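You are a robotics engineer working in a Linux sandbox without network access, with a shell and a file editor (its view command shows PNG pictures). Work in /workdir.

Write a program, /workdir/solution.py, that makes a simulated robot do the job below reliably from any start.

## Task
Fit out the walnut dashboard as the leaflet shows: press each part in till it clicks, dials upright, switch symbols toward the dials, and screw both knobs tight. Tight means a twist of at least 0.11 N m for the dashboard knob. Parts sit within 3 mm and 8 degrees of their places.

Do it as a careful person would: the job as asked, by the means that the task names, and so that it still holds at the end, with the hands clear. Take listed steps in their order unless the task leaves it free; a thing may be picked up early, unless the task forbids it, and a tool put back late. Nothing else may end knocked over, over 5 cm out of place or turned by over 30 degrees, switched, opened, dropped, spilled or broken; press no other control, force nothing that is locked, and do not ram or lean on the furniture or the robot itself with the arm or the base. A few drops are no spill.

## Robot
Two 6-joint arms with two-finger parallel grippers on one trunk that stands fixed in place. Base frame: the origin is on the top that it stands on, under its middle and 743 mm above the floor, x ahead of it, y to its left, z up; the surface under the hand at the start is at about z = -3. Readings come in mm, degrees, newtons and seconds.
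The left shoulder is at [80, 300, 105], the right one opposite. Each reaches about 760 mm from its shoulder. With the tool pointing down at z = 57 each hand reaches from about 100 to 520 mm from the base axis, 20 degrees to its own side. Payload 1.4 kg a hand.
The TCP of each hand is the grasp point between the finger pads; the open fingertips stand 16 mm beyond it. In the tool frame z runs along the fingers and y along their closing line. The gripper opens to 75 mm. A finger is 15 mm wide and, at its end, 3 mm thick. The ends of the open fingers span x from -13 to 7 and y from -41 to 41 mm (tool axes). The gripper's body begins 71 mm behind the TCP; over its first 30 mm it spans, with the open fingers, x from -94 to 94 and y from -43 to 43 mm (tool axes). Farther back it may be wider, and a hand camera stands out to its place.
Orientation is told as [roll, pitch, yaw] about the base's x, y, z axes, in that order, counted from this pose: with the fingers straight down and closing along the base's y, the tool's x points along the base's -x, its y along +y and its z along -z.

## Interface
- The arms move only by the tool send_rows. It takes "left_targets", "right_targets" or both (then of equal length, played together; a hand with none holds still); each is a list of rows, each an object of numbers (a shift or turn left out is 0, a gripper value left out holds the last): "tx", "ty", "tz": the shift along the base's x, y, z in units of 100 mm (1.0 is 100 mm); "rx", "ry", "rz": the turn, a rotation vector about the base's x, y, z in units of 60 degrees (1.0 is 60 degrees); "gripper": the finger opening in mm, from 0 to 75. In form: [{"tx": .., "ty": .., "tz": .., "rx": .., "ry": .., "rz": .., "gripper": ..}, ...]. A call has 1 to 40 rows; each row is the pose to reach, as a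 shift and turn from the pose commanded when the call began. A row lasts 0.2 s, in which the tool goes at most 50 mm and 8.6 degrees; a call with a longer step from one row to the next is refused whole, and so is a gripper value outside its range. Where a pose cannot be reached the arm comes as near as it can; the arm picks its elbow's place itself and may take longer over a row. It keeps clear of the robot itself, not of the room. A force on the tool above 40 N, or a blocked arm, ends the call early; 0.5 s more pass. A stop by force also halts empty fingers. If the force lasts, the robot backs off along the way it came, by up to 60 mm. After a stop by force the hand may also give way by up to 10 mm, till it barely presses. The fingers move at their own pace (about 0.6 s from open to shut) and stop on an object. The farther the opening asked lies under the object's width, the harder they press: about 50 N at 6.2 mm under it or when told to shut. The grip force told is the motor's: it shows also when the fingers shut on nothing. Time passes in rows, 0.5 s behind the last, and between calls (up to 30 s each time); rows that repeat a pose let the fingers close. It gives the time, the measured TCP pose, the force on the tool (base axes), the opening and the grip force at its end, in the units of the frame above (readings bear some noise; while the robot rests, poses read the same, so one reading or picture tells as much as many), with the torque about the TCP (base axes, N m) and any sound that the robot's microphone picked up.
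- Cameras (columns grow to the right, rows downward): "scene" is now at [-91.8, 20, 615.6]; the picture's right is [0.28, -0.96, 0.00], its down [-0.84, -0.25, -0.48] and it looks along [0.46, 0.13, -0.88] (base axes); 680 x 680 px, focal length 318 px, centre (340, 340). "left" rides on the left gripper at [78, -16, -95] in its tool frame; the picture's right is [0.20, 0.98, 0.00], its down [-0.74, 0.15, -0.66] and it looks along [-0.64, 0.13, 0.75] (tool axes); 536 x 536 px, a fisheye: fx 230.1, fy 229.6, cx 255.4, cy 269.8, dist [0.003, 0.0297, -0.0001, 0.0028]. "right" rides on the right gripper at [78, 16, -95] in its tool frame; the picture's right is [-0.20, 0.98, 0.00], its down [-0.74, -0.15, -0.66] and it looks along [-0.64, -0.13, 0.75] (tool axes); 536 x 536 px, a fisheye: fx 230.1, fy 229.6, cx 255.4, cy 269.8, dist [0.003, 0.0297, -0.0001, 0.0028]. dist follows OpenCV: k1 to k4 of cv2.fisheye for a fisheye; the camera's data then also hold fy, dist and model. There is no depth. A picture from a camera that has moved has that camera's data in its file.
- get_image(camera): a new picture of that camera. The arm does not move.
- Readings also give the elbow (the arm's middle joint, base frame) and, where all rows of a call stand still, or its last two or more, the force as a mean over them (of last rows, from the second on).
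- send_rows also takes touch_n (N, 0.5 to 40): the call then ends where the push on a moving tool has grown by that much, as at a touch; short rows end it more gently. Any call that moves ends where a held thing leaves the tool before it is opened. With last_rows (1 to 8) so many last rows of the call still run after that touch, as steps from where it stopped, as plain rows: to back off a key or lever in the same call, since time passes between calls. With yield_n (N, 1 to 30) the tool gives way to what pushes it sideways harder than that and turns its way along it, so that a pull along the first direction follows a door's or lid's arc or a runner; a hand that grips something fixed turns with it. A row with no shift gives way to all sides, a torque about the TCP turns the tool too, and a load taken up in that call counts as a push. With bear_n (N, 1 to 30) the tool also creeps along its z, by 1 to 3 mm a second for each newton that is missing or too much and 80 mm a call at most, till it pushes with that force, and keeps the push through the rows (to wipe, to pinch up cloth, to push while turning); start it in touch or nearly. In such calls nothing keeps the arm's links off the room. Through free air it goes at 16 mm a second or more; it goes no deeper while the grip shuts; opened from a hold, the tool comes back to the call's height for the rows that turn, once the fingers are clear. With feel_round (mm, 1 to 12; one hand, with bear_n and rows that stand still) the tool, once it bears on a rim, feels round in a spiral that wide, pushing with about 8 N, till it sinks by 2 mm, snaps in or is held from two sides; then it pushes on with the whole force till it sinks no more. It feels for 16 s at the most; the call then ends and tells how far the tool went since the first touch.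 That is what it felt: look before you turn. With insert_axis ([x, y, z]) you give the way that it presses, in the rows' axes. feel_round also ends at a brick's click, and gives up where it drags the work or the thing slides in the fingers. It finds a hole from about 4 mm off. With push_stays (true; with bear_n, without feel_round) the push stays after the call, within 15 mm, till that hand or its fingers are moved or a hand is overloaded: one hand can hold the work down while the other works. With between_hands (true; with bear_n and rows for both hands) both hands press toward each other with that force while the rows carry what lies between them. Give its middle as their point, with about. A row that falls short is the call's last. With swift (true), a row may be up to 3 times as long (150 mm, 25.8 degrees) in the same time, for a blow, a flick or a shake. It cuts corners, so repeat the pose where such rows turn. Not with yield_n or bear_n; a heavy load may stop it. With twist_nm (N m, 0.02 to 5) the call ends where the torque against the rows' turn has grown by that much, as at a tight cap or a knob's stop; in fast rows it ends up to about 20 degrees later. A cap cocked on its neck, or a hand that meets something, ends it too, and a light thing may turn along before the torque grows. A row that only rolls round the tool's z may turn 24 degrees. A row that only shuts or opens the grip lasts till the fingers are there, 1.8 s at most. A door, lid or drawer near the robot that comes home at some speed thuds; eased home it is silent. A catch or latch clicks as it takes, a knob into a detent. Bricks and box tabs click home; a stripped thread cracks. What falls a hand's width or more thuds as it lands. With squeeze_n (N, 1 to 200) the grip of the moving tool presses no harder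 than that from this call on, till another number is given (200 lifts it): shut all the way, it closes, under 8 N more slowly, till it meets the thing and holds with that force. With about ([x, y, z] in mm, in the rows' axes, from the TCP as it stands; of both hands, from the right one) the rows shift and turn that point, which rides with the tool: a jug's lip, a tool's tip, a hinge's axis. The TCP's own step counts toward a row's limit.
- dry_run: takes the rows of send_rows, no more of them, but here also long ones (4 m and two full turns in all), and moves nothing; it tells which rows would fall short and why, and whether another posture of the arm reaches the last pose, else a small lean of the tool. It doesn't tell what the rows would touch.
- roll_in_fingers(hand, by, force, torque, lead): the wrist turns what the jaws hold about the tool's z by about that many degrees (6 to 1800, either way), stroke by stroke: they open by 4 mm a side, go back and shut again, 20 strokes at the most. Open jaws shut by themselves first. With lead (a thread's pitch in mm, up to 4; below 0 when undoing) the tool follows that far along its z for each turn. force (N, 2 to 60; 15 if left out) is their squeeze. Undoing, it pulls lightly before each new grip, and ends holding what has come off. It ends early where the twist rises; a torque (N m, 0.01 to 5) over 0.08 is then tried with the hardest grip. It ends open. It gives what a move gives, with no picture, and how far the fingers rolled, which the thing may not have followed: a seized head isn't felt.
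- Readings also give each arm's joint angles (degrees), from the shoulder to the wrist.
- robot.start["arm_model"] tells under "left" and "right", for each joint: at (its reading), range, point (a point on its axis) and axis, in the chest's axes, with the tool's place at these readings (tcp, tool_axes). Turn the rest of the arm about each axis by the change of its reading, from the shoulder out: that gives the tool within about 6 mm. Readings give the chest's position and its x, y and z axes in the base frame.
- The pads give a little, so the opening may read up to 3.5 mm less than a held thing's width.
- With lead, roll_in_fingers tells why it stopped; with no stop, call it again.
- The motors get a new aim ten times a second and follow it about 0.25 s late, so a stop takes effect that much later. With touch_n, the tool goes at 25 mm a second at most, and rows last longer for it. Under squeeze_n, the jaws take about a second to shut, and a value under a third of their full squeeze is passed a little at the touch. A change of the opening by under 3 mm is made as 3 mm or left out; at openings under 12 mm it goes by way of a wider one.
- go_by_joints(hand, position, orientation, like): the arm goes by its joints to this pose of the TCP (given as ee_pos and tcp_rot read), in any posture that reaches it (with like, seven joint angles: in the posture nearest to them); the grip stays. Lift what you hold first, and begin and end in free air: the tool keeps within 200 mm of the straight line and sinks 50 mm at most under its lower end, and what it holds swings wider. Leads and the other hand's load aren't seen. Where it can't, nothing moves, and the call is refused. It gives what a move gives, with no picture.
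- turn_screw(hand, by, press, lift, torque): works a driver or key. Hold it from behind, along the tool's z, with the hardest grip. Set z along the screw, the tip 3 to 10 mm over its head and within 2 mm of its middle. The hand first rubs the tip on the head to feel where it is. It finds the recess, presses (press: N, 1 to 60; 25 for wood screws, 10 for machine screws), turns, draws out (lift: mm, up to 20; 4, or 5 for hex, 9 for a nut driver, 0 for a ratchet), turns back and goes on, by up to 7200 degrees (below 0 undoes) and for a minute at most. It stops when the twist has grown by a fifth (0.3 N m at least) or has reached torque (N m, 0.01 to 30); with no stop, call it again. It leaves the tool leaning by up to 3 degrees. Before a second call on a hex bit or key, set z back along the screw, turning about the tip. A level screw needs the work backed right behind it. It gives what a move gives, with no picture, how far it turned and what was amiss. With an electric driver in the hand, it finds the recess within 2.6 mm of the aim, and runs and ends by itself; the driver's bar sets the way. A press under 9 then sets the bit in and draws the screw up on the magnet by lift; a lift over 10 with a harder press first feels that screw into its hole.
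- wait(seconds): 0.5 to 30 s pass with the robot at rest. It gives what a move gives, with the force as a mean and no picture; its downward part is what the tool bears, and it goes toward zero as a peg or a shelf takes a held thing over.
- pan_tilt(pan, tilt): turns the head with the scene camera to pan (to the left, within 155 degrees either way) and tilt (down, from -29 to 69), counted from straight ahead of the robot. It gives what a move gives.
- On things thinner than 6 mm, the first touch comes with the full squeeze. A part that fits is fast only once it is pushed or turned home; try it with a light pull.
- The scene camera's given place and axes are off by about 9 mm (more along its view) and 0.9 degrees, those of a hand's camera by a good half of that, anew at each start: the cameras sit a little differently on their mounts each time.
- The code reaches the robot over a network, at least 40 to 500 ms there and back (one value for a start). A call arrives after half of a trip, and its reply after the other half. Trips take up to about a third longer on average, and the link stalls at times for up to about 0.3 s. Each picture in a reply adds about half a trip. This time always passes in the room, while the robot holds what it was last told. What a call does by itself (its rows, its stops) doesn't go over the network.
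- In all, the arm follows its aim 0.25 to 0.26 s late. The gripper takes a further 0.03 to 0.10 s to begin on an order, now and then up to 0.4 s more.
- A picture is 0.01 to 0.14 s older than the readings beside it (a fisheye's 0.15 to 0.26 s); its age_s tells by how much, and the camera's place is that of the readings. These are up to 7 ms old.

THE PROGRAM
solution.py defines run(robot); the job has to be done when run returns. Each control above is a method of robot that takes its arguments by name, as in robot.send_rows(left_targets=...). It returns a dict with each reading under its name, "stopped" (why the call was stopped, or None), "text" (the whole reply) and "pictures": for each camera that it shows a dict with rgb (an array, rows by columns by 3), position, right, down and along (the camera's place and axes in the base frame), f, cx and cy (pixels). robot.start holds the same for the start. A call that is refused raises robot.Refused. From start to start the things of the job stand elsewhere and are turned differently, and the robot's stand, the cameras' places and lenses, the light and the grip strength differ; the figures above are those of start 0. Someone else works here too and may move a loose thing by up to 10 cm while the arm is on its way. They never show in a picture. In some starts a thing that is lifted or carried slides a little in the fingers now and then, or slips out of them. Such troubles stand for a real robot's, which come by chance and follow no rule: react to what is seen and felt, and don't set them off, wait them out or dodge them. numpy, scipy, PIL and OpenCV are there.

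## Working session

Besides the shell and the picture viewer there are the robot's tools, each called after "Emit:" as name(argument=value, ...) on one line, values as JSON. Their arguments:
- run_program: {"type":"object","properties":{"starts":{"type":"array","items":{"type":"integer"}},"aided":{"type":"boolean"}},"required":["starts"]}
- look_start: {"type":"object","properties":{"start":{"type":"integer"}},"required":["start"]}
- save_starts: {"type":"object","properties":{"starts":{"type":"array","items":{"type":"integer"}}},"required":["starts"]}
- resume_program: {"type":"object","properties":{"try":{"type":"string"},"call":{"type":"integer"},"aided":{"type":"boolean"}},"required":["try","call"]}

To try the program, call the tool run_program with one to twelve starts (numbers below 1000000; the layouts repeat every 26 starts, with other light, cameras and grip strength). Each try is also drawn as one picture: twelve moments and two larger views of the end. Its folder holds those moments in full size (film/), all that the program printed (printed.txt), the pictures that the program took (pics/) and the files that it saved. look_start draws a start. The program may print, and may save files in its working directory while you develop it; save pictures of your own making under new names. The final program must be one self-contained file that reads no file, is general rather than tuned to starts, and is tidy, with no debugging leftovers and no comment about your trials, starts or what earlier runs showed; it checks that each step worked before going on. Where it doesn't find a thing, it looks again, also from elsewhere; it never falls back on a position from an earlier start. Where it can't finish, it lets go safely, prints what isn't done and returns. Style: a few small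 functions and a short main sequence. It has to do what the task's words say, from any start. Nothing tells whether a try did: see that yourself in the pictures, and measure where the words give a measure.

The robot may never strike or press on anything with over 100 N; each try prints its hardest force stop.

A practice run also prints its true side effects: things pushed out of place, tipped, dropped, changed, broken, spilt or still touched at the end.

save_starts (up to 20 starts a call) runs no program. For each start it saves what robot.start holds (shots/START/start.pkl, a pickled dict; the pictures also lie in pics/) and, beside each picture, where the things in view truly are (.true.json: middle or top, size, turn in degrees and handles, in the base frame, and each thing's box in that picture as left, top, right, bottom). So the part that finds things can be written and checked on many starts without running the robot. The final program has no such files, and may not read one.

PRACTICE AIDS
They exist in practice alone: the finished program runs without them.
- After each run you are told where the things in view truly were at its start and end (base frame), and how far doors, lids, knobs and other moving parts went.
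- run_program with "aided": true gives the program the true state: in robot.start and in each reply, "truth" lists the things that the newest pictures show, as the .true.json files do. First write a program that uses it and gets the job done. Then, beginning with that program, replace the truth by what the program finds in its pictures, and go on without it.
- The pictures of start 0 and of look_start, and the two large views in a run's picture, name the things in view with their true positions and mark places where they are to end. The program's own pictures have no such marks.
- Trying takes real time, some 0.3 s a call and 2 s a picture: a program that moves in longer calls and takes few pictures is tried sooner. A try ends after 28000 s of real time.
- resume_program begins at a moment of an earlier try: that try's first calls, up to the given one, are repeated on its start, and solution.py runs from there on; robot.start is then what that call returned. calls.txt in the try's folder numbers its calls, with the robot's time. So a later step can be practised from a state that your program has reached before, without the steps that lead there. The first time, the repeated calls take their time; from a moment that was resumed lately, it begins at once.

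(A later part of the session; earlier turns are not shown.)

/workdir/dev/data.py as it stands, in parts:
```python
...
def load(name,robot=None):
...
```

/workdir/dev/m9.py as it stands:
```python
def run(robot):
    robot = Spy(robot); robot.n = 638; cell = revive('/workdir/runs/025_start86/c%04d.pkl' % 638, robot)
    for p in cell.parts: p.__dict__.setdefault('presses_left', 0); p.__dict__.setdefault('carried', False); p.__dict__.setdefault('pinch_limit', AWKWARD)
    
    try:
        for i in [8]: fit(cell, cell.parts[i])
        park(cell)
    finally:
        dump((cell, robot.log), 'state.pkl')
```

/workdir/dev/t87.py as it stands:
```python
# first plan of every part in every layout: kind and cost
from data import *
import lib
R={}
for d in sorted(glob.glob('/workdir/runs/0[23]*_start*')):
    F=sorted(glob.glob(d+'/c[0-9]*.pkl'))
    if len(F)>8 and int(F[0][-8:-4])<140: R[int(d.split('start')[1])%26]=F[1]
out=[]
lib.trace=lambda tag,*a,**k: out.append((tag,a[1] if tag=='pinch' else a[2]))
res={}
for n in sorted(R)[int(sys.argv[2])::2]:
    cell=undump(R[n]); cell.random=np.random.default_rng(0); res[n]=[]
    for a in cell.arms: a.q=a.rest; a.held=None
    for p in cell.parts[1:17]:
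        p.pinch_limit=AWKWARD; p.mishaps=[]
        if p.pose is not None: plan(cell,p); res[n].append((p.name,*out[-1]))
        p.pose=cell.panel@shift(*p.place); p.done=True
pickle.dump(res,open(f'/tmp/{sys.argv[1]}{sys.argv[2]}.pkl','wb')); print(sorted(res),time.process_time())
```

```bash
cd /workdir/dev; cat src/80_skills.py src/90_main.py; cat build.sh; cat res.sh; cat data.py | head -40; ls
```

```text
# ---------------------------------------------------------------- taking and putting down

SQUEEZE = 40.0  # N


def search_table(cell, wanted):
    """Look over the whole table and set the poses of all loose parts anew; look closer till all are found."""
    def spot_on_table(rests=slice(None)):
        spot_parts(cell, views, cell.parts, standing_out(views, cell.bench(4) + [0, 0, 10], cell.part_boxes()), rests)

    views, doubtful = survey(cell)
    loose = {part: part.pose for part in cell.parts if not part.done}
    for part in loose:
        part.pose = None
    spot_on_table(slice(1))
    spot_on_table()
    if wanted.pose is None and wanted.carried:
        spot_parts(cell, views, [wanted], carry(cell.panel, grid(range(-224, 225, 32), range(-80, 81, 32), [10])))
    closer = peer(cell, doubtful)
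    while any(part.pose is None for part in loose) and (view := next(closer, None)):
        views.append(view)
        spot_on_table()
    trace("survey", [part.name for part in cell.parts if part.pose is None], keep=views)
    for part, pose in loose.items():
        if part.pose is None:
            part.pose = pose


def inspect(cell, part):
    """Look at the part from close by and set its exact pose."""
    views, place = [], cell.ground(part.centre())
    for _ in range(4):
        view = cell.look_at(place + [0, 0, 12], (130, 280), views)
        if view is None:
            continue
        views.append(view)
        score, pose = locate(views[-2:], part, place, part.shape.rests, 28, cell.part_boxes(part))
        trace("inspect", part, score, pose, views=views)
        standing = pose[2, 2] > 0.9
        if score > 0.38:
            part.pose, clear = facing(views, part.shape, pose) if standing and part.shape in KEYED else (pose, 1)
            trace("facing", part, clear, part.pose) if clear != 1 else 0
            place[:2] = part.centre()[:2]
            if clear > 0.5 and (len(views) > 1 or standing and score > 0.55 and part.shape is not LAMP):
                return
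        elif len(views) > 1 and score < 0.25:
            break
    part.decoys.append(place)
    part.pose = None
    raise Setback("it is not where it was seen")


def pick(cell, part, move):
    """Close in on the part under the hand's camera, grip it and lift it."""
    arm, grasp, pose = move.arm, move.grasp, part.pose
    views, boxes = [], cell.part_boxes(part)
    cell.travel(arm, arm.joints(backed_off(pose @ grasp)), move.opening)
    for station, reaches in ((backed_off, (8, 6, 4, 3, 2, 2)), (lambda tool: backed_off(tool, 7), (4, 3, 2, 2))):
        arm.approach(station(pose @ grasp), PINCH, (1.5, 3))
        views.append(cell.snap(arm))
        spread = np.array([3, 3, 1, 0, 0, 0.02 * (pose[2, 2] < 0.9)]) / len(views) ** 2
        pose, share = refine(views, part.shape, pose, spread, boxes=boxes, reaches=reaches)
        trace("before", part, share, pose, views=views, change=pose @ inv(part.pose))
        if share < 0.2 and views[-1].shows(carry(pose, part.shape.facets), boxes).mean() > 0.5:
            arm.line(backed_off(part.pose @ grasp))
            raise Setback("it has moved")
    miss = arm.approach(pose @ grasp, PINCH, (0.8, 1))
    arm.grip(0, squeeze_n=SQUEEZE)
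    trace("grip", part, miss, arm.width, move.widths[1] - 2)
    if not move.widths[0] < arm.width < move.widths[1]:
        arm.grip(move.opening)
        arm.line(backed_off(pose @ grasp))
        raise Setback("the fingers missed it")
    slid = carry(inv(arm.tool()) @ pose @ grasp, PINCH) - PINCH
    slid[1] = -carry(inv(grasp), part.shape.middle)[1]
    arm.held, arm.hold, part.carried = part, shift(*slid) @ inv(grasp), True
    arm.line(backed_off(pose @ grasp))


def let_go(arm):
    arm.held.pose, arm.held = arm.tool() @ arm.hold, None
    arm.grip(arm.width + PLAY)
    arm.line(backed_off(arm.aimed()))


def put_down(cell, arm, goal):
    tool = goal @ inv(arm.hold)
    cell.travel(arm, arm.joints(backed_off(tool), 0))
    arm.approach(shift(z=8) @ tool, PINCH, (3, 3))
    height = arm.lower(shift(z=-5) @ tool, PINCH, 4)
    trace("put", arm.held, height - 5, (arm.tool() - tool)[:3, 3])
    let_go(arm)


def set_aside(cell, arm):
    """Put what the hand holds on the table, however it lies in the fingers."""
    spots = free_spots(cell, arm.held, arm.held.shape.rests, 3000)
    costs = hand_costs(cell, arm, arm.held, shift(z=3) @ spots @ inv(arm.hold), arm.width + PLAY, slack=1)
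    costs += norm(spots[:, :3, 3] - arm.tool()[:3, 3], axis=1) / 500 - spots[:, 2, 2]
    if not np.isfinite(costs.min()):
        raise Setback("no place to put it")
    put_down(cell, arm, spots[costs.argmin()])


def fetch(cell, part, move):
    """Make the move. True if the part is then in the hand, False if it has been put down to be taken anew."""
    pick(cell, part, move)
    if move.goal is None:
        set_aside(cell, move.arm)
    elif not move.home:
        put_down(cell, move.arm, move.goal)
    return move.home


def shove(cell, part):
    """Push a part out of its corner, with another loose part as a longer finger."""
    arm = min(cell.arms, key=lambda arm: norm(arm.base[:3, 3] - part.centre()))
    loose = [other for other in cell.parts if not other.done and other is not part and other.shape.bottom < 0]
    if not loose:
        raise Setback("nothing to push it with")
    pusher = max(loose, key=lambda other: (other.shape is LIGHTER, other.shape is LAMP))
    if pusher.pose is None:
        return search_table(cell, pusher)
    headings = grid(range(0, 360, 90), (-8, 0, 8)).sum(1)
    push = min((plan_shove(cell, arm, part, pusher.shape, heading) for heading in headings), key=lambda push: push.cost)
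    if not np.isfinite(push.cost):
        raise Setback("no way to push it")
    trace("shove", part, pusher.name, push.cost, lean(push.grasp), push.goal)
    inspect(cell, pusher)
    move = plan(cell, pusher, arm, push.grasp)
    if move is None:
        raise Setback("nothing to push it with")
    if move.home:
        move = move._replace(grasp=shift(*carry(push.grasp, PINCH) - carry(move.grasp, PINCH)) @ move.grasp)
    if not fetch(cell, pusher, move):
        return
    cell.travel(arm, arm.joints(backed_off(push.tools[0])))
    for tool in backed_off(push.tools[0]), push.tools[0]:
        astray = norm(arm.approach(tool, PINCH, (2, 3)))
        trace("push0", part, (tool - arm.tool())[:3, 3], arm.force)
        if astray > 14:
            raise Setback("the hand cannot get behind it")
    for before, tool in zip(push.tools, push.tools[1:]):
        arm.line(tool @ inv(before) @ arm.aimed(), 2)
        trace("push", part, (tool - arm.tool())[:3, 3], arm.force, cell.gaps(arm, arm.joints(tool), cell.obstacles(arm, part), arm.width, True), arm.joints(tool) / DEG)
    part.pose = shift(*(arm.tool() - push.tools[-1])[:2, 3]) @ push.goal
    arm.line(backed_off(arm.aimed()))
    put_down(cell, arm, move.goal)


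# ---------------------------------------------------------------- fitting

PRESS = 34.0  # N, the hardest push
PROUD = 1.5  # how far a part stands out of its seat till it is pressed home
IN_HAND = np.array([2, 0.7, 2, 0.01, 0.1, 0.01])  # the spread of a held part's pose, in the tool's axes
TIGHT, KNOB_PITCH, KNOB_SEAT = 0.11, 1.0, 4.0  # N m; mm a turn; the height of the nut under a knob


def register(cell, view):
    """Correct a view's place by the name plates that it shows."""
    plates, pixels = named_labels(cell, view, True)
    spread, frame = np.array([1, 1, 1, 0.2 * DEG, 0.2 * DEG, 0.2 * DEG]), shift(*view.tool[:3, 3])

    def misfit(values):
        view.place(frame @ nudge(values * spread) @ inv(frame))
        return np.r_[np.ravel(view.project(carry(cell.panel, plates)) - pixels) / 0.5, values]

    values = optimize.least_squares(misfit, np.zeros(6), loss="soft_l1").x
    misfit(values)
    trace("register", view.arm.name, len(plates), values)
    return view


def watch(cell, arm):
    """Bring the other hand's camera to where it sees the held part from the side; gives the arms that see it."""
    helper, tool = cell.other(arm), arm.tool()
    target = carry(tool @ arm.hold, [0, 0, arm.held.shape.bottom + 5])
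    q, offsets = cell.viewpoints(helper, target, (140, 300), 60 * DEG, 20000)
    far = norm(offsets, axis=1)
    rays = offsets / far[:, None]
    centres, radii = arm.balls(arm.q, arm.width, laden=False)
    along = np.maximum(rays @ (centres - target).T, 0)
    hidden = (norm(centres - target - along[..., None] * rays[:, None], axis=-1) < radii + 0.1 * along).any(1)
    good = ~hidden & (cell.gaps(helper, q, arm.boxes(), OPEN)[:, 0] > 35)
    costs = far / 100 + 3 * abs(rays[:, 2] - 0.5) - 2 * abs(rays @ tool[:3, 1])
    trace("watch", good.sum(), costs[good].min(initial=99))
    return [arm, helper] if cell.look_from(helper, q[good], costs[good]) else [arm]


def measure_hold(cell, arm, watchers):
    """Set the held part's pose in the hand. Gives the arm's error at this place, as a correction of tool poses."""
    views = [register(cell, cell.snap(watcher)) for watcher in watchers]
    part, tool, boxes = arm.held, views[0].tool, cell.part_boxes()
    x, z, angle = grid((0, -3, 3), (0, -3, 3), (0, -8, 8, -16, 16, -24, 24)).T
    guesses = tool @ shift(x, -arm.hold[1, 3], z) @ shift(*PINCH) @ turn(Y, angle * DEG) @ shift(*-PINCH) @ arm.hold
    likely = [0, *np.argsort(-agreement(views, part, guesses, 0, boxes))[:5]]
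    fits = [refine(views, part.shape, guess, IN_HAND, tool, boxes) for guess in guesses[likely]]
    poses, shares = map(np.array, zip(*fits))
    best = np.argmax(agreement(views, part, poses, 0, boxes) + 0.7 * shares - 0.03 * np.sign(likely))
    trace("hold", arm.held, shares[best], poses[best], views=views, change=inv(tool) @ poses[best] @ inv(arm.hold), keep=guesses[0])
    arm.hold = inv(tool) @ poses[best]
    return arm.tool() @ inv(tool)


def has_room(cell, arm, tool):
    """Whether the laden hand can take a pose without meeting the panel or what is fitted in it."""
    q = arm.joints(tool[None], 0)
    if tool[2, 2] > -0.4 or np.isnan(q).any():
        return False
    return cell.gaps(arm, q, cell.obstacles(arm), arm.width, at_work=True)[0, 0] > -1.5


def is_caught(arm):
    """Whether the held part stays put when the hand pulls lightly to either side."""
    aim, places = arm.aimed(), []
    for side in (-7, 7, 0):
        arm.line(aim @ shift(y=side))
        places.append(carry(arm.tool(), PINCH))
    trace("caught", arm.held, norm(places[1] - places[0]))
    return norm(places[1] - places[0]) < 7


def insert(cell, arm, seat):
    """Bring the held part into its hole or onto its stud. Gives where the arm finds the seat."""
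    shape = arm.held.shape
    mouth, foot = shift(z=entry(shape)) @ seat, [0, 0, shape.bottom]
    cell.travel(arm, arm.joints(backed_off(shift(z=-DIP) @ mouth @ inv(arm.hold)), 0))
    arm.approach(shift(z=2 * HOVER) @ mouth @ inv(arm.hold), carry(arm.hold, foot), (2, 3))
    watchers = watch(cell, arm)
    for attempt, step in enumerate((0, *range(7))):
        # The search goes mostly across the closing line, where the part's place is known least well.
        aside = complex(*arm.tool()[:2, 1]) * complex(0.4 * np.sin(2 * step), 0.7 * (-1) ** step * ((step + 1) // 2))
        for height, within in ((HOVER + 1, (1, 2)), (HOVER - 2, (0.35, 1.5))):
            tool = shift(aside.real, aside.imag) @ measure_hold(cell, arm, watchers) @ mouth @ inv(arm.hold)
            if not has_room(cell, arm, shift(z=-DIP / 2) @ tool):
                raise Setback("it has turned too far in the fingers")
            miss = arm.approach(shift(z=height) @ tool, carry(arm.hold, foot), within)
        depth = DIP - arm.lower(shift(z=-DIP) @ tool, carry(arm.hold, foot), 6)
        trace("peck", arm.held, attempt, miss, -depth, carry(arm.tool() @ arm.hold, foot) - carry(tool @ arm.hold, foot))
        if depth > (0.5 if shape is KNOB else 5) and (shape is not KNOB and not attempt or is_caught(arm)):
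            error = measure_hold(cell, arm, watchers)
            x, y, z = (inv(error @ mouth) @ arm.tool() @ arm.hold)[:3, 3]
            trace("dipped", x, y, z)
            if (z < 1.5 and np.hypot(x, y) < 1.5) if shape is KNOB else (z < -3.5 and np.hypot(x, y) < 4.5):
                return error @ seat
        arm.line(shift(z=2 * HOVER) @ tool)
    raise Setback("it does not go in")


def sink(cell, arm):
    """Let the held part down its hole as far as the hand has room, and let go."""
    part, tool = arm.held, arm.tool()
    depths = np.arange(0, (inv(cell.panel) @ tool @ arm.hold)[2, 3] - 3)
    room = np.isfinite(hand_costs(cell, arm, part, shift(z=-depths) @ tool, arm.width + PLAY))
    height = arm.lower(shift(z=1 - room.cumprod().sum()) @ tool, PINCH, 7)
    trace("sink", part, len(depths), room.cumprod().sum(), height)
    part.presses_left = 3
    let_go(arm)


def over_seat(cell, part, height, point, opening):
    """The handiest arm and tool pose with a point of the tool that high over the part's seat."""
    seat = cell.panel @ shift(*part.place, height)
    tools = seat @ slanted(*grid(range(0, 360, 15), range(-32, 33, 4)).T, 0) @ shift(*-point)
    costs = np.array([hand_costs(cell, arm, part, tools, opening) for arm in cell.arms])
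    costs += norm((carry(tools, -TOOL - [0, 0, WRIST]) - seat[:3, 3])[:, :2], axis=1) / 30
    if not np.isfinite(costs.min()):
        raise Setback("no way to get at it")
    arm, best = np.unravel_index(costs.argmin(), costs.shape)
    return cell.arms[arm], tools[best]


def skew(cell, dial):
    """How far a dial that lies loose in its hole is seen to be turned from upright."""
    seat, views = cell.panel @ shift(*dial.place, PROUD), []
    for _ in range(4):
        if view := cell.look_at(carry(seat, [0, 0, DIAL.top]), (130, 280), views):
            views.append(register(cell, view))
            pose, clear = facing(views, DIAL, seat)
            trace("skew", dial, clear, rotvec(pose, seat)[2] / DEG, pose, views=views)
            if clear > 0.5:
                return rotvec(pose, seat)[2]
    return 0.0


def straighten(cell, dial):
    """Turn a dial upright in its hole, as it may have turned between the fingers."""
    opening = 2 * DIAL.half[0] + PLAY / 2
    for allowed in (3, 3, 4, 6):
        angle = skew(cell, dial)
        if abs(angle) < allowed * DEG:
            return
        arm, tool = over_seat(cell, dial, DIAL.top - 1, PINCH, opening)
        cell.travel(arm, arm.joints(backed_off(tool)), opening)
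        arm.approach(backed_off(tool, 12), PINCH, (1, 3))
        arm.approach(tool, PINCH, (1, 1.5))
        arm.grip(0, squeeze_n=SQUEEZE)
        pivot = cell.panel @ shift(*dial.place)
        arm.approach(pivot @ turn(Z, -np.clip(angle, -0.4, 0.4)) @ inv(pivot) @ arm.tool(), PINCH, (3, 3))
        arm.grip(opening)
        arm.line(backed_off(arm.aimed()))
    raise Setback("it does not turn upright")


def press(cell, part):
    """Push the part home with the shut fingertips, till it clicks."""
    part.presses_left -= 1
    if part.shape is DIAL:
        straighten(cell, part)
    seat = cell.panel @ shift(*part.place)
    (arm, tool), proud = over_seat(cell, part, part.shape.top, FINGERTIP, 0), (inv(seat) @ part.pose)[2, 3]
    cell.travel(arm, arm.joints(shift(z=proud + 20) @ tool, 0), 0)
    arm.approach(shift(z=proud + 5) @ tool, FINGERTIP, (1, 3))
    clicks = arm.clicks
    for _ in range(int(proud + 120) // 7):
        miss = carry(tool, FINGERTIP) - carry(arm.tool(), FINGERTIP)
        astray = norm(miss[:2]) > 8 or miss[2] > 10 or arm.force[2] > (PRESS if miss[2] > -10 else PRESS / 2)
        if arm.clicks > clicks or astray or not arm.glide(*miss[:2] / 2, -7):
            break
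    trace("press", part, arm.name, arm.clicks - clicks, miss, (arm.tool() - arm.aimed())[2, 3], arm.force)
    arm.line(shift(z=proud + 20) @ tool)
    if arm.clicks == clicks:
        raise Setback("it did not click")
    part.pose, part.done = seat, True


def twist(arm, degrees, down=0.0, **options):
    """Turn the hand clockwise about the upright through its pinch. Gives the torque against that."""
    pivot = shift(*carry(arm.aimed(), PINCH))
    arm.line(shift(z=-down) @ pivot @ turn(Z, -degrees * DEG) @ inv(pivot) @ arm.aimed(), **options)
    return arm.reply[arm.name + "_wrist_torque"][2]


def tighten(arm, torque):
    """Turn on in small steps. True once the knob holds against that torque."""
    torques = [0]
    while min(torques[-2:]) < torque and len(torques) < 15:
        torques.append(twist(arm, 1.2))
    trace("tighten", np.array(torques) * 10)
    return min(torques[-2:]) >= torque


def stroke_ends(cell, arm, part, seat, opening):
    """The tool pose at which strokes on a knob can begin, and their length in degrees."""
    pinch, angles = carry(arm.tool(), PINCH), np.arange(-80, 81, 5)
    tools = shift(*seat[:2, 3], pinch[2]) @ turn(Z, -angles * DEG) @ shift(*-pinch) @ arm.tool()
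    runs = ndimage.label(np.isfinite(hand_costs(cell, arm, part, tools, opening)) | (abs(angles) <= 20))[0]
    first, last = np.flatnonzero(runs == runs[angles == 0])[[0, -1]]
    return tools[first], angles[last] - angles[first] - 5


def screw(cell, arm, seat):
    """Run the held knob down its stud in strokes with a light grip, then draw it up with a firm one."""
    part, opening, helper = arm.held, 2 * KNOB.half[0] + PLAY, cell.other(arm)
    cell.travel(helper, helper.rest)
    arm.lower(shift(z=-6) @ arm.tool(), PINCH, 4)
    part.pose, arm.held = cell.panel @ shift(*part.place, KNOB_SEAT), None
    start, stroke = stroke_ends(cell, arm, part, seat, opening)
    turned, seated = 0.0, False
    margins = itertools.chain((3, 3, 2.6, 2.2), itertools.repeat(1.8))  # less is asked as the fingers keep slipping
    for _ in range(13 * 360 // stroke):
        arm.grip(opening)
        arm.approach(shift(z=-KNOB_PITCH * min(turned / 360, 8)) @ start, PINCH, (1, 1.5))
        arm.grip(0, squeeze_n=50 if seated else 24)
        if abs(arm.width - 2 * KNOB.half[0]) > 4:
            break
        if seated and tighten(arm, next(margins) * TIGHT):
            part.done = True
            break
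        seated = not seated and (twist(arm, stroke, 4, twist_nm=TIGHT) > TIGHT or bool(arm.reply["stopped"]))
        turned += rotvec(start, arm.tool())[2] / DEG
        trace("stroke", turned, stroke, arm.reply[arm.name + "_wrist_torque"][2], arm.width, carry(arm.tool(), PINCH) - seat[:3, 3])
    arm.grip(opening)
    arm.line(backed_off(arm.aimed()))
    if not part.done:
        raise Setback("it did not draw tight")


# ---------------------------------------------------------------- the job

def prepare(cell):
    """Lift the hands, find the dashboard and the leaflet, and learn the arms' errors."""
    for arm in cell.arms:
        arm.resync()
        arm.line(shift(z=135 - arm.tool()[2, 3]) @ arm.tool())
    views = []
    for count in (14, 18, 22):
        views += [view for arm in cell.arms for view in calibrate(cell, arm, count)]
        cell.leaflet = find_leaflet(cell, [view.place() for view in views])
        if cell.leaflet is not None:
            return
    raise Setback("the leaflet was not found")


def advance(cell, part):
    """Bring the part one step nearer home: into its seat, or to where the hand can take it anew."""
    if part.presses_left:
        return press(cell, part)
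    if part.pose is None:
        search_table(cell, part)
    if part.pose is None:
        raise Setback("it was not found")
    inspect(cell, part)
    move = plan(cell, part)
    if move is None:
        part.pinch_limit = AWKWARD + len(part.mishaps)  # holds if the shove fails
        shove(cell, part)
        part.pinch_limit = AWKWARD / 2
    elif fetch(cell, part, move):
        seat = insert(cell, move.arm, move.goal)
        return screw(cell, move.arm, seat) if part.shape is KNOB else sink(cell, move.arm)


def empty_hands(cell):
    for arm in cell.arms:
        if arm.held and arm.width < 6:
            arm.held.pose, arm.held = arm.tool() @ arm.hold, None
        elif arm.held:
            set_aside(cell, arm)


def park(cell):
    """Put down what is still held and take both hands clear."""
    for arm in 3 * cell.arms:
        with contextlib.suppress(Setback):
            empty_hands(cell)
            if abs(arm.q - arm.rest).max() > 5 * DEG:
                cell.travel(arm, arm.rest)


def fit(cell, part):
    setbacks = 0
    trace("====", part, cell=cell)
    for _ in range(30):
        try:
            empty_hands(cell)
            advance(cell, part)
        except Setback as setback:
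            print(f"{part.name}: {setback}")
            trace("SETBACK", part, setback)
            part.mishaps += [arm.tool() for arm in cell.arms if part.pose is not None]
            setbacks += 1
        if part.done or setbacks == 12:
            return


def run(robot):
    cell = Cell(robot)
    parts = [Part(*job) for job in JOBS]
    cell.parts = parts + [Part(BLOCK, "wooden")]
    try:
        prepare(cell)
        for part in parts:
            fit(cell, part)
    except Setback as setback:
        print(f"Stopped: {setback}")
    finally:
        park(cell)
        left = [part.name for part in parts if not part.done]
        print("Not done: " + ", ".join(left) if left else "The dashboard is fitted out.")


#!/bin/bash
# build.sh main.py : dev build
cd /workdir/dev; cat src/*.py harness.py "$@" > ../solution.py; python -m py_compile ../solution.py && wc -l ../solution.py
#!/bin/bash
# res.sh run call "part indices"
cat > /workdir/dev/m9.py <<F
def run(robot):
    robot = Spy(robot); robot.n = $2; cell = revive('/workdir/runs/$1/c%04d.pkl' % $2, robot)
    for p in cell.parts: p.__dict__.setdefault('presses_left', 0); p.__dict__.setdefault('carried', False); p.__dict__.setdefault('pinch_limit', AWKWARD)
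    $4
    try:
        for i in [$3]: fit(cell, cell.parts[i])
        park(cell)
    finally:
        dump((cell, robot.log), 'state.pkl')
F
/workdir/dev/build.sh m9.py
from lib import *
def load(name,robot=None):
    cell,V,log,start=undump(f'/workdir/runs/{name}/state.pkl',robot)
    for a in cell.arms: a.held=None
    if name.startswith('007'):
        adjust(cell)
        for a in cell.arms:
            cell.sightings[a]=[]
            for v in V[a.name]: v.place(); sight_labels(cell,v,True)
        adjust(cell); cell.leaflet = cell.panel @ shift(0, 203, -PANEL_HEIGHT)
        for v in V['survey']: v.screens=v.screens[:-3]+cell.screens()
    for k in V:
        for v in V[k]: v.place()
    spots=cell.bench(30).reshape(-1,3)
    for arm in cell.arms: arm.grey=np.median(np.vstack([sample(v.rgb,v.project(spots[v.shows(spots)])) for v in V['survey'] if v.arm is arm]),0).astype(np.float32)
    T={}
    for l in log:
        for t in l[3].get('truth') or []: T[(t['name'],*t['centre'])]=t
    return cell,V,list(T.values())
NAMES={'oil':(DIAL,'yellow'),'water':(DIAL,'blue'),'fuel':(DIAL,'green'),'amps':(DIAL,'red'),'air':(VENT,'black'),'lights':(SWITCH,'white'),'wipers':(SWITCH,'blue'),'hazard':(SWITCH,'red'),'fan':(SWITCH,'green'),'fog':(SWITCH,'yellow'),'green':(LAMP,'green'),'red':(LAMP,'red'),'blue':(LAMP,'blue'),'cigar':(LIGHTER,'chrome'),'drilled':(BLOCK,'wooden')}
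def kind(t): return (KNOB,'black') if 'knob' in t['name'] else NAMES.get(t['name'].split()[0])
def draw(v,shape,pose,size=240,h=None,g=.75):
    c=v.project(carry(pose,shape.middle)); h=h or int(1.25*norm(shape.half)*235/norm(v.camera[:3,3]-carry(pose,shape.middle)))+4
    m=cv2.resize(cv2.getRectSubPix(v.rgb,(2*h,2*h),tuple(map(float,c))),(size,size),interpolation=cv2.INTER_CUBIC); m=(255*(m/255)**g).astype(np.uint8)
    e=shape.aspect(carry(inv(pose),v.camera[:3,3]))[0]; P=carry(pose,shape.edges[e])
    for p,ok in zip(v.project(P),v.shows(P)): cv2.circle(m,(((p-c)*size/2/h+size/2-.5)*8).astype(int).tolist(),7,(255,0,255) if ok else (0,255,255),-1,cv2.LINE_AA,3)
    return m
def cell_of(run,n=0):
    F=sorted(glob.glob(f'/workdir/runs/{run}/c[0-9]*.pkl')); f=[x for x in F if int(x[-8:-4])<=n] or F[:1]
    return undump(f[-1]) if f else undump(f'/workdir/runs/{run}/state.pkl')[0]
def records(run,lo=0,hi=1e9,tags=None):
    cell=cell_of(run,9999); A={a.name:a for a in cell.arms}
    for f in sorted(glob.glob(f'/workdir/runs/{run}/tr/*.pkl')):
        n,tag=os.path.basename(f)[:-4].split('_')
        if not lo<=int(n)<=hi or (tags and tag not in tags): continue
        n,tag,shape,colour,pose,VV,keep,truth=undump(f); V=[]
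        for d in VV: v=View.__new__(View); v.__dict__.update(d); v.arm=A[d['arm']]; V.append(v)
        yield types.SimpleNamespace(run=run,n=n,tag=tag,shape=shape,colour=colour,pose=pose,views=V,keep=keep,truth=truth)
def surveyed(n):
    """a fresh cell with the surveyed state of an old run"""
L005_start11.pkl
L005_start5.pkl
L006_start11.pkl
L006_start5.pkl
S_007_start0.pkl
S_007_start10.pkl
S_007_start11.pkl
S_007_start5.pkl
S_011_start1.pkl
S_011_start12.pkl
S_011_start13.pkl
S_011_start2.pkl
S_011_start4.pkl
S_011_start6.pkl
S_011_start7.pkl
S_011_start8.pkl
S_011_start9.pkl
arm0.py
ba1.py
ba2.py
ba3.py
ba4.py
ba5.py
ba_005_start11.pkl
ba_005_start5.pkl
build.sh
cal0.py
cal1.py
cal2.py
calx.pkl
data.py
e1.py
e10.py
e11.py
e2.py
e3.py
e4.py
e5.py
e6.py
e7.py
e8.py
e9.py
ed.py
exp1.py
exp2.py
fake.py
final.py
finds0.pkl
finds1.pkl
full.py
harness.py
jt.py
keep.npz
keep2.pkl
keepfit.pkl
kin0.py
lab.pkl
leaf.npy
leaf.py
leaflets.pkl
lib.py
m1.py
m10.py
m11.py
m2.py
m3.py
m4.py
m5.py
m6.py
m7.py
m8.py
m9.py
mont.py
moved.py
o.py
o1
o2
path.py
plot.py
pm.py
res.sh
show.py
src
src_old1
src_old2
src_old3
src_old4
src_old5
src_old6
summ.py
t0.py
t1.py
t10.py
t11.py
t12.py
t13.py
t14.py
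t15.py
t16.py
t17.py
t18.py
t19.py
t2.py
t20.py
t21.py
t22.py
t23.py
t24.py
t25.py
t26.py
t27.py
t28.py
t29.py
t3.py
t30.py
t31.py
t32.py
t33.py
t34.py
t35.py
t36.py
t37.py
t38.py
t39.py
t4.py
t40.py
t41.py
t42.py
t43.py
t44.py
t45.py
t46.py
t47.py
t48.py
t49.py
t5.py
t50.py
t51.py
t52.py
t53.py
t54.py
t55.py
t56.py
t57.py
t58.py
t59.py
t6.py
t60.py
t61.py
t62.py
t63.py
t64.py
t65.py
t66.py
t67.py
t68.py
t69.py
t6_011.txt
t7.py
t70.py
t71.py
t72.py
t73.py
t74.py
t75.py
t76.py
t77.py
t8.py
t80.py
t81.py
t82.py
t83.py
t84.py
t85.py
t86.py
t87.py
t9.py
tr_005_start11.pkl
tr_005_start5.pkl
truecam.pkl
u.py
```

```bash
cd /workdir/dev; export OMP_NUM_THREADS=1 OPENBLAS_NUM_THREADS=1; cat lib.py | head -20; (python t87.py new 0 > /tmp/new0.txt 2>&1 &) ; python t87.py new 1 2>&1 | tail -5
```

```text
import glob
for _f in sorted(glob.glob('/workdir/dev/src/*.py'))+['/workdir/dev/harness.py']:
    exec(compile(open(_f).read(),_f,'exec'))
from u import *
import json
Still running in the background as job /tmp/bash_jobs.1000/b5540922a2d5 (pid 13883).
```

```bash
cd /workdir/dev; sleep 60; cat /tmp/bash_jobs.1000/b5540922a2d5/stdout | tail -3; cat /tmp/new0.txt; ls /tmp/new*.pkl; python - <<'E'
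import pickle,numpy as np
O={};N={}
for i in (0,1):
    O.update(pickle.load(open(f'/tmp/old{i}.pkl','rb')))
    try: N.update(pickle.load(open(f'/tmp/new{i}.pkl','rb')))
    except Exception as e: print(e)
for n in sorted(N):
    for a,b in zip(O[n],N[n]):
        if a[1]!=b[1] or abs(a[2]-b[2])>0.7 or b[1]=='pinch' or b[2]>10: print(n,a,b)
E
```

```text
from u import *
import json
[1, 3, 5, 7, 9, 11, 13, 15, 18, 20, 22, 24] 639.551498635
/tmp/new1.pkl
[Errno 2] No such file or directory: '/tmp/new0.pkl'
1 ('yellow switch', 'plan', np.float64(10.636318380099475)) ('yellow switch', 'plan', np.float64(10.636318380099475))
3 ('red switch', 'plan', np.float64(10.502358036552451)) ('red switch', 'plan', np.float64(10.502358036552451))
5 ('green switch', 'plan', np.float64(10.349741512066403)) ('green switch', 'plan', np.float64(10.623879610730027))
7 ('red switch', 'pinch', np.float64(3.144353880600022)) ('red switch', 'pinch', np.float64(3.1347089031141033))
7 ('chrome lighter', 'pinch', np.float64(2.817785060037424)) ('chrome lighter', 'pinch', np.float64(2.7910380138114443))
9 ('green lamp', 'pinch', np.float64(2.410820099023863)) ('green lamp', 'pinch', np.float64(2.3631302401678647))
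9 ('red switch', 'plan', np.float64(11.960483469650708)) ('red switch', 'plan', np.float64(11.960483469650708))
11 ('black knob', 'pinch', np.float64(3.676874602174742)) ('black knob', 'pinch', np.float64(3.8085772766017447))
13 ('chrome lighter', 'pinch', np.float64(3.5009572900616748)) ('chrome lighter', 'pinch', np.float64(3.4607891205038985))
15 ('white switch', 'plan', np.float64(10.585828001161014)) ('white switch', 'plan', np.float64(10.595615974447135))
```

```bash
cd /workdir/dev; ls ../runs/033_start2010/c*.pkl | head -20; cat m7.py; cat harness.py | head -80; ./res.sh 033_start2010 584 "8"
```

```text
../runs/033_start2010/c0068.pkl
../runs/033_start2010/c0147.pkl
../runs/033_start2010/c0203.pkl
../runs/033_start2010/c0267.pkl
../runs/033_start2010/c0323.pkl
../runs/033_start2010/c0378.pkl
../runs/033_start2010/c0454.pkl
../runs/033_start2010/c0528.pkl
../runs/033_start2010/c0584.pkl
../runs/033_start2010/c1262.pkl
../runs/033_start2010/c1887.pkl
../runs/033_start2010/c2039.pkl
../runs/033_start2010/c2085.pkl
../runs/033_start2010/c2163.pkl
../runs/033_start2010/c2286.pkl
../runs/033_start2010/c2340.pkl
../runs/033_start2010/c2501.pkl
real_run = run


def run(robot):
    robot = Spy(robot)
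    try:
        real_run(robot)
    finally:
        dump((CELL[0] if CELL else None, robot.log), 'state.pkl')
        print('calls', robot.n, 'pictures', robot.pics, 'cpu', int(time.process_time()), 't', robot.log[-1][3].get('t'))
# ---- dev harness
import pickle, time, sys, types, os


class Spy:
    def __init__(self, robot):
        self._r = robot; self.start = robot.start; self.Refused = robot.Refused; self.n = 0; self.log = []; self.truth = robot.start.get('truth'); self.pics = 0; SPY[:] = [self]

    def __getattr__(self, name):
        f = getattr(self._r, name)
        def g(**k):
            self.n += 1
            r = f(**k)
            if r.get('truth'): self.truth = r['truth']
            extra = [l for l in r.get('text', '').splitlines() if name != 'get_image' and not l.startswith(('left_', 'right_', 'chest', 'head', 't:', 'truth', 'stops so far')) and 'allow a turn' not in l]
            if extra or r.get('stopped'): trace('!', name, r.get('stopped'), *[e[:260] for e in extra])
            self.pics += name == 'get_image'
            self.log.append((self.n, name, k, {a: b for a, b in r.items() if a != 'pictures'}))
            return r
        return g


class _P(pickle.Pickler):
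    def persistent_id(self, o):
        if isinstance(o, Spy): return 'robot'
        if isinstance(o, Shape): return 'class:' + o.name.upper()
        if isinstance(o, type) and globals().get(o.__name__) is o and o.__module__ == Spy.__module__: return 'class:' + o.__name__


def dump(o, path):
    with open(path, 'wb') as f: _P(f).dump(o)


def undump(path, robot=None):
    class U(pickle.Unpickler):
        def persistent_load(self, i): return robot if i == 'robot' else globals()[i[6:]]
    with open(path, 'rb') as f: return U(f).load()
np.set_printoptions(suppress=True, precision=2, linewidth=200)

CELL = []; SPY = []


lean = lambda T: int(np.degrees(np.arctan2(-T[2, 0], -T[2, 2])))


def trace(tag, *a, views=None, change=None, keep=None, cell=None):
    if cell: CELL[:] = [cell]; dump(cell, f'c{SPY[0].n:04d}.pkl')
    out = []; part = None; pose = None
    for x in a:
        if isinstance(x, Part): part = x; out.append(x.name)
        elif np.shape(x) == (4, 4):
            c = carry(x, part.shape.middle); pose = x
            out.append(f'{c.round(1)} tilt {np.degrees(np.arccos(np.clip(x[2, 2], -1, 1))):.0f}')
        elif isinstance(x, (float, np.floating)): out.append(f'{x:.2f}')
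        elif isinstance(x, np.ndarray): out.append(str(x.round(1)))
        else: out.append(str(x))
    if change is not None:
        p = PINCH if tag == 'hold' else c
        out.append(f'moved {(carry(change, p) - p).round(1)} {(rotvec(change, np.eye(4)) / DEG).round(1)}')
    n = SPY[0].n if SPY else 0
    if views or keep is not None:
        os.makedirs('tr', exist_ok=True)
        small = lambda V: [dict(rgb=v.rgb, field=v.field, arm=v.arm.name, q=v.q, tool=v.tool, camera=v.camera, screens=v.screens) for v in V]
        dump((n, tag, part and part.shape, part and part.colour, pose, small(views or keep), keep if views else None, SPY[0].truth if SPY else None), f'tr/{n:04d}_{tag}.pkl')
    with open('trace.txt', 'a') as f: print(n, tag, ' '.join(' '.join(out).split()).replace('[ ', '['), file=f)


def revive(path, robot):
    cell = undump(path, robot); cell.robot = robot
    for a in cell.arms: a.robot = robot; a.note(robot.start)
    return cell


def look_away(robot):
    robot.pan_tilt(pan=150, tilt=-25); robot.get_image(camera='scene')
1860 ../solution.py
```

Emit:
resume_program(try="033_start2010", call=584, aided=true)

```text
start 2010: the program ran to its end; ended at 2090 s after 373 calls; force stops 0; side effects: none; picture: runs/034_start2010/film.png
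truly, at the start (base frame, mm): oil dial gauge middle [107.0, -145.0, 17.0], turned 156.0 degrees; water dial gauge middle [76.0, 154.0, 17.0], turned -87.0 degrees; fuel dial gauge middle [250.0, 140.0, 17.0], turned 77.0 degrees; amps dial gauge middle [483.0, 64.0, 17.0], turned -15.0 degrees; air vent middle [365.0, 162.0, 17.0], turned -153.0 degrees; air vent middle [526.0, 232.0, 17.0], turned -127.0 degrees; lights switch middle [267.0, -507.0, 7.0], turned -105.0 degrees; hazard switch middle [282.0, -591.0, 7.0], turned 86.0 degrees; fan switch middle [135.0, -661.0, 7.0], turned -19.0 degrees; fog switch middle [480.0, -727.0, 7.0], turned -145.0 degrees; green warning lamp middle [389.0, -429.0, 5.0], turned -179.0 degrees; red warning lamp middle [27.0, -448.0, 5.0], turned 123.0 degrees; blue warning lamp middle [163.0, -310.0, 5.0], turned -135.0 degrees; cigar lighter middle [185.0, -503.0, 8.0], turned -17.0 degrees; dashboard knob middle [485.0, -509.0, 8.0], turned 48.0 degrees; dashboard knob middle [14.0, -510.0, 8.0], turned 167.0 degrees
truly, at the end (base frame, mm): oil dial gauge middle [359.0, -89.0, 55.0], turned -97.0 degrees; water dial gauge middle [350.0, -164.0, 55.0], turned -97.0 degrees; fuel dial gauge middle [341.0, -240.0, 55.0], turned -95.0 degrees; amps dial gauge middle [332.0, -315.0, 55.0], turned -96.0 degrees; air vent middle [368.0, -14.0, 55.0], turned -176.0 degrees; air vent middle [323.0, -391.0, 55.0], turned 59.0 degrees; lights switch middle [267.0, -507.0, 7.0], turned -105.0 degrees; wipers switch middle [153.0, -386.0, 7.0], turned 73.0 degrees; hazard switch middle [282.0, -591.0, 7.0], turned 86.0 degrees; fan switch middle [135.0, -661.0, 7.0], turned -19.0 degrees; fog switch middle [480.0, -727.0,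 7.0], turned -145.0 degrees; green warning lamp middle [293.0, -146.0, 65.0], turned 161.0 degrees; red warning lamp middle [287.0, -195.0, 65.0], turned -142.0 degrees; blue warning lamp middle [281.0, -245.0, 65.0], turned 32.0 degrees; dashboard knob middle [485.0, -509.0, 8.0], turned 48.0 degrees; drilled block middle [381.0, -564.0, 8.0], turned -97.0 degrees
blue lamp: the fingers missed it
blue lamp: it slipped out of the fingers
blue lamp: it is not where it was seen
```

```bash
cd /workdir; cut -c1-220 runs/034_start2010/trace.txt | grep -v register; cat /tmp/new0.txt
```

```text
584 ==== blue lamp
586 inspect blue lamp 0.71 [167.5 -310.9 5.3] tilt 79
588 inspect blue lamp 0.66 [167.1 -310.7 5.3] tilt 79
588 pinch blue lamp 95.44 right
588 shove blue lamp chrome lighter 6.62 -15 [172.5 -263. 5.3] tilt 79
590 inspect chrome lighter 0.54 [189.7 -507.6 9.2] tilt 83
592 inspect chrome lighter 0.52 [190. -506.1 9.2] tilt 83
592 plan chrome lighter right 8.89 26.60 0 0 [193.4 -562.1 9.2] tilt 83
595 before chrome lighter 0.40 [191.2 -502. 8.7] tilt 83 moved [1.1 4.1 -0.4] [-0. 0. 0.5]
597 before chrome lighter 0.46 [191.1 -501.2 8.7] tilt 83 moved [1.1 4.9 -0.5] [-0. 0. 0.5]
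599 grip chrome lighter [0.4 0.1 -0.1] 25.70 26.60
608 put chrome lighter -1.02 [-0.8 -0.1 -0.8]
612 inspect blue lamp 0.69 [167.6 -310.7 5.3] tilt 79
614 inspect blue lamp 0.67 [166.9 -311.5 5.6] tilt 90
614 pinch blue lamp 108.73 right
614 shove blue lamp chrome lighter 10.90 -19 [165.6 -263.5 5.6] tilt 90
616 inspect chrome lighter 0.61 [191.4 -556.7 9.2] tilt 83
618 inspect chrome lighter 0.61 [191.9 -562.2 9.2] tilt 83
618 plan chrome lighter right 4.89 26.60 -35 48 [156.8 -618.3 17.4] tilt 0
621 before chrome lighter 0.34 [193. -565.9 8.9] tilt 83 moved [1.1 -3.8 -0.3] [0. 0. -0.5]
624 before chrome lighter 0.42 [193.1 -566.4 8.8] tilt 83 moved [1.2 -4.2 -0.4] [0. -0. -0.6]
627 grip chrome lighter [-0.7 0.2 -0.8] 25.70 26.60
636 put chrome lighter -2.11 [1. -3.6 -2.1]
640 inspect blue lamp 0.66 [166.3 -310.4 5.3] tilt 79
642 inspect blue lamp 0.65 [166. -311.4 5.6] tilt 90
642 pinch blue lamp 106.55 right
642 shove blue lamp chrome lighter 7.58 -11 [164.7 -263.4 5.6] tilt 90
644 inspect chrome lighter 0.68 [158.1 -622.9 17.4] tilt 0
644 plan chrome lighter right 0.79 26.60 -11 -11 [158.1 -622.9 17.4] tilt 0
647 before chrome lighter 0.76 [158.3 -622.5 17.1] tilt 0 moved [0.3 0.5 -0.3] [0. 0. -0.]
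649 before chrome lighter 0.74 [158.5 -622.6 17.1] tilt 0 moved [0.5 0.3 -0.4] [0. 0. -0.]
651 grip chrome lighter [0.6 -0.1 -0.9] 25.40 26.60
654 push0 blue lamp [-0. -0.1 -0.3] [0. -0.7 0.3]
655 push0 blue lamp [0.8 -1.2 -1.6] [-0.2 0.7 2.2]
656 push blue lamp [1.7 -0.8 0.7] [-0.5 0.2 -1. ] [-1. 36.8 0.5] [-3.5 -33.8 144.7 67.9 7.4 25. ]
657 push blue lamp [2.6 0.4 0.3] [-0.4 -0.2 -0.5] [-2. 38.6 3.5] [-1.1 -28.3 143. 68.1 0.2 20.6]
666 put chrome lighter -0.80 [0. -0.1 -0.5]
670 inspect blue lamp 0.60 [139. -269.4 14.1] tilt 0
672 inspect blue lamp 0.67 [131. -274.8 5.3] tilt 79
672 pinch blue lamp 9.54 right
672 shove blue lamp chrome lighter 3.43 20 [129.7 -226.8 5.3] tilt 79
674 inspect chrome lighter 0.72 [158.2 -623.3 17.4] tilt 0
674 plan chrome lighter right 0.75 26.60 20 20 [158.2 -623.3 17.4] tilt 0
677 before chrome lighter 0.86 [158.1 -623. 17.3] tilt 0 moved [-0.1 0.3 -0.1] [0. 0. -0.]
680 before chrome lighter 0.85 [158. -622.9 17.3] tilt 0 moved [-0.2 0.4 -0.1] [0. 0. -0.]
683 grip chrome lighter [0.1 -0.1 0.5] 25.40 26.60
686 push0 blue lamp [-0.9 -0.1 0.3] [0.1 0.5 -0.2]
687 push0 blue lamp [-0.5 -0.7 0.4] [-1.2 0.6 0.1]
688 push blue lamp [1. 1.8 2.5] [-1.1 -0.3 -1. ] [7.7 34.2 6.6] [36.4 -24.5 142.4 70.5 14.7 31. ]
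689 push blue lamp [1. 2.7 1.3] [0.4 -1. -0.7] [10.4 35.7 9.9] [42.4 -20.2 139.5 68.6 9.4 25.3]
697 put chrome lighter -0.43 [-0.5 -0. -0.3]
701 inspect blue lamp 0.31 [105.6 -255.2 5.6] tilt 90
703 inspect blue lamp 0.65 [113.5 -243.9 5.3] tilt 79
703 pinch blue lamp 6.01 left
703 shove blue lamp chrome lighter 2.74 16 [119. -196.2 5.3] tilt 79
705 inspect chrome lighter 0.70 [157. -622.9 17.4] tilt 0
705 plan chrome lighter right 0.73 26.60 16 16 [157. -622.9 17.4] tilt 0
708 before chrome lighter 0.31 [156.5 -622.1 17.3] tilt 0 moved [-0.6 0.8 -0.1] [0. 0. 0.]
711 before chrome lighter 0.21 [156.9 -622.1 17.3] tilt 0 moved [-0.2 0.8 -0.1] [0. 0. 0.]
714 grip chrome lighter [0.2 0.5 -0.1] 0.00 26.60
716 SETBACK blue lamp the fingers missed it
718 inspect blue lamp 0.70 [112.7 -245.2 5.6] tilt 90
720 inspect blue lamp 0.67 [113. -244.9 5.3] tilt 79
720 pinch blue lamp 6.34 left
724 before blue lamp 0.52 [112.7 -244.1 5.2] tilt 79 moved [-0.3 0.7 -0.1] [-0. -0. 0.8]
727 before blue lamp 0.75 [113.2 -243.3 5.2] tilt 79 moved [0.1 1.6 -0.1] [-0. -0. 0.9]
730 grip blue lamp [0.1 0.4 -0.8] 19.50 73.00
731 ! send_rows stopped in row 5 (left hand): the held thing left the tool; the commanded pose is now the measured one stopped in row 5 (left hand): the held thing left the tool; the commanded pose is now the measured on
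731 SETBACK blue lamp it slipped out of the fingers
735 inspect blue lamp 0.25 [141.9 -258.3 5.6] tilt 90
737 inspect blue lamp 0.15 [90. -259.3 5.3] tilt 79
737 SETBACK blue lamp it is not where it was seen
760 survey []
763 inspect blue lamp 0.75 [163.2 -264.6 5.3] tilt 79
765 inspect blue lamp 0.72 [163.6 -264.7 5.3] tilt 79
765 pinch blue lamp 7.91 right
765 shove blue lamp chrome lighter 3.18 -15 [162.3 -216.7 5.3] tilt 79
767 inspect chrome lighter 0.58 [108.9 -619.7 9.2] tilt 83
769 inspect chrome lighter 0.51 [108.9 -619.1 9.2] tilt 83
769 plan chrome lighter right 8.76 26.60 0 0 [171.6 -620. 9.2] tilt 83
772 before chrome lighter 0.66 [110.5 -616. 8.8] tilt 83 moved [1.6 3.1 -0.4] [-0. 0. 0.4]
774 before chrome lighter 0.71 [110.8 -615.7 8.7] tilt 83 moved [2. 3.4 -0.5] [-0. 0. 0.4]
776 grip chrome lighter [-0.2 0.6 -0.6] 25.70 26.60
785 put chrome lighter -0.60 [0.5 0.5 -0.4]
789 inspect blue lamp 0.70 [163.5 -265. 5.3] tilt 79
791 inspect blue lamp 0.68 [164.2 -264.9 5.3] tilt 79
791 pinch blue lamp 6.96 right
791 shove blue lamp chrome lighter 3.45 4 [169.6 -217.2 5.3] tilt 79
793 inspect chrome lighter 0.55 [174.2 -622.9 9.2] tilt 83
795 inspect chrome lighter 0.55 [174.1 -622.4 9.2] tilt 83
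795 plan chrome lighter right 4.74 26.60 39 -43 [82.2 -609.8 17.5] tilt 0
800 before chrome lighter 0.77 [172. -620.3 8.6] tilt 83 moved [-2.1 2.1 -0.6] [-0. -0. -0.5]
803 before chrome lighter 0.84 [171.6 -620.2 8.6] tilt 83 moved [-2.5 2.2 -0.6] [-0. -0. -0.6]
806 grip chrome lighter [0.5 -0.5 0.5] 25.70 26.60
815 put chrome lighter -1.12 [0.7 0.2 -0.7]
820 inspect blue lamp 0.69 [164. -264.5 5.3] tilt 79
822 inspect blue lamp 0.69 [164. -264.6 5.3] tilt 79
822 pinch blue lamp 7.54 right
822 shove blue lamp chrome lighter 3.39 -15 [176.1 -218.1 5.3] tilt 79
824 inspect chrome lighter 0.64 [82.5 -609.3 17.5] tilt 0
824 plan chrome lighter right 0.77 26.60 -15 -15 [82.5 -609.3 17.5] tilt 0
827 before chrome lighter 0.74 [83. -609. 17.1] tilt 0 moved [0.5 0.3 -0.3] [0. 0. -0.]
830 before chrome lighter 0.75 [82.8 -609.1 17.1] tilt 0 moved [0.3 0.3 -0.4] [0. 0. -0.]
835 grip chrome lighter [0.3 0.2 0.6] 25.40 26.60
838 push0 blue lamp [1.7 0.1 1.1] [0.2 0.2 -0.6]
840 push0 blue lamp [0.3 -0.4 -0.2] [0.2 0.5 -0.7]
841 push blue lamp [0.8 1.6 0.3] [0.2 -1.2 -0.5] [6. 37. 3.5] [21.4 -30.1 143.2 67.3 5.7 28.5]
842 push blue lamp [1.3 1.8 0.9] [-0.9 -0.9 -0.5] [7.8 36.8 11.1] [32.5 -29.9 142.7 64.4 6.5 31.7]
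851 put chrome lighter -0.88 [-0.5 0.1 -0.7]
855 inspect blue lamp 0.66 [181.6 -229.2 5.6] tilt 90
857 inspect blue lamp 0.66 [181.9 -228.9 5.3] tilt 79
857 pinch blue lamp 4.48 right
857 shove blue lamp chrome lighter 2.72 24 [187.4 -181.2 5.3] tilt 79
859 inspect chrome lighter 0.69 [83.8 -609.4 17.5] tilt 0
859 plan chrome lighter right 0.75 26.60 24 24 [83.8 -609.4 17.5] tilt 0
862 before chrome lighter 0.80 [82.8 -608.8 17.2] tilt 0 moved [-1. 0.6 -0.3] [0. 0. -0.]
865 before chrome lighter 0.78 [83.1 -608.7 17.1] tilt 0 moved [-0.7 0.6 -0.3] [0. 0. -0.]
867 grip chrome lighter [0.3 -0.3 1. ] 25.70 26.60
870 push0 blue lamp [0.8 0.8 1.4] [0.3 -0.1 -0.3]
871 push0 blue lamp [-0.7 -0.9 -0.7] [-0.5 -0.3 -0.4]
872 push blue lamp [-1.1 1. -0.4] [-0.4 -0.1 0. ] [6.3 30.3 13.6] [71.3 4. 131.1 68.6 17.1 -29.6]
873 push blue lamp [-1.4 3.5 -2.5] [0.3 -1.7 -1.1] [9. 28.5 26.6] [74.6 11.5 124.7 70.2 18.6 -25.9]
882 put chrome lighter -0.63 [-0.8 -0.5 -0.6]
886 inspect blue lamp 0.72 [180.6 -193.8 5.3] tilt 79
888 inspect blue lamp 0.68 [180.5 -193.9 5.3] tilt 79
888 plan blue lamp left 6.57 18.00 39 -39 [162.3 90.7 14.1] tilt 0
892 before blue lamp 0.63 [180.4 -192. 5.3] tilt 79 moved [-0.1 1.9 -0.1] [0. 0. -0.]
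895 before blue lamp 0.59 [180.4 -191.7 5.3] tilt 79 moved [-0. 2.2 -0.1] [0. 0. -0.1]
903 grip blue lamp [-0.6 0.5 2.1] 17.60 18.00
911 put blue lamp 2.12 [0.1 -0.5 2.4]
915 inspect blue lamp 0.69 [165.8 89.4 14.1] tilt 0
917 inspect blue lamp 0.65 [165.5 89.4 14.1] tilt 0
917 plan blue lamp right 0.66 18.00 12 12 [284.9 -245.4 64.6] tilt 0
921 before blue lamp 0.91 [163.6 87.6 13.9] tilt 0 moved [-1.9 -1.8 -0.2] [0. 0. 0.]
923 before blue lamp 0.89 [163.2 87.4 13.8] tilt 0 moved [-2.2 -1.9 -0.3] [0. 0. 0.]
925 grip blue lamp [-0.5 -0.5 -0.3] 17.60 18.00
928 watch 30 1.05
932 hold blue lamp 0.86 [285.1 -245.5 94.7] tilt 2 moved [-0.1 -0.3 0.1] [0. -1.6 -0. ]
936 hold blue lamp 0.74 [283.8 -245.7 91.2] tilt 0 moved [-0.1 0. 0.3] [0.1 0.3 -0. ]
942 peck blue lamp 0 [-0.1 0.3 -1.3] -9.38 [0.3 0.3 -9.4]
944 hold blue lamp 0.86 [284.5 -245.5 76.5] tilt 1 moved [0. 0.3 0.1] [0. 0.7 -0. ]
944 dipped -0.40 0.02 -9.65
947 sink blue lamp 10 10 0.34
955 ! send_rows None heard: snap
955 press blue lamp right 1 [1. 0.6 -1.9] 13.19 [-0.2 -1. 11.1]
[0, 2, 4, 6, 8, 10, 12, 14, 16, 19, 21, 23, 25] 757.983050781
```

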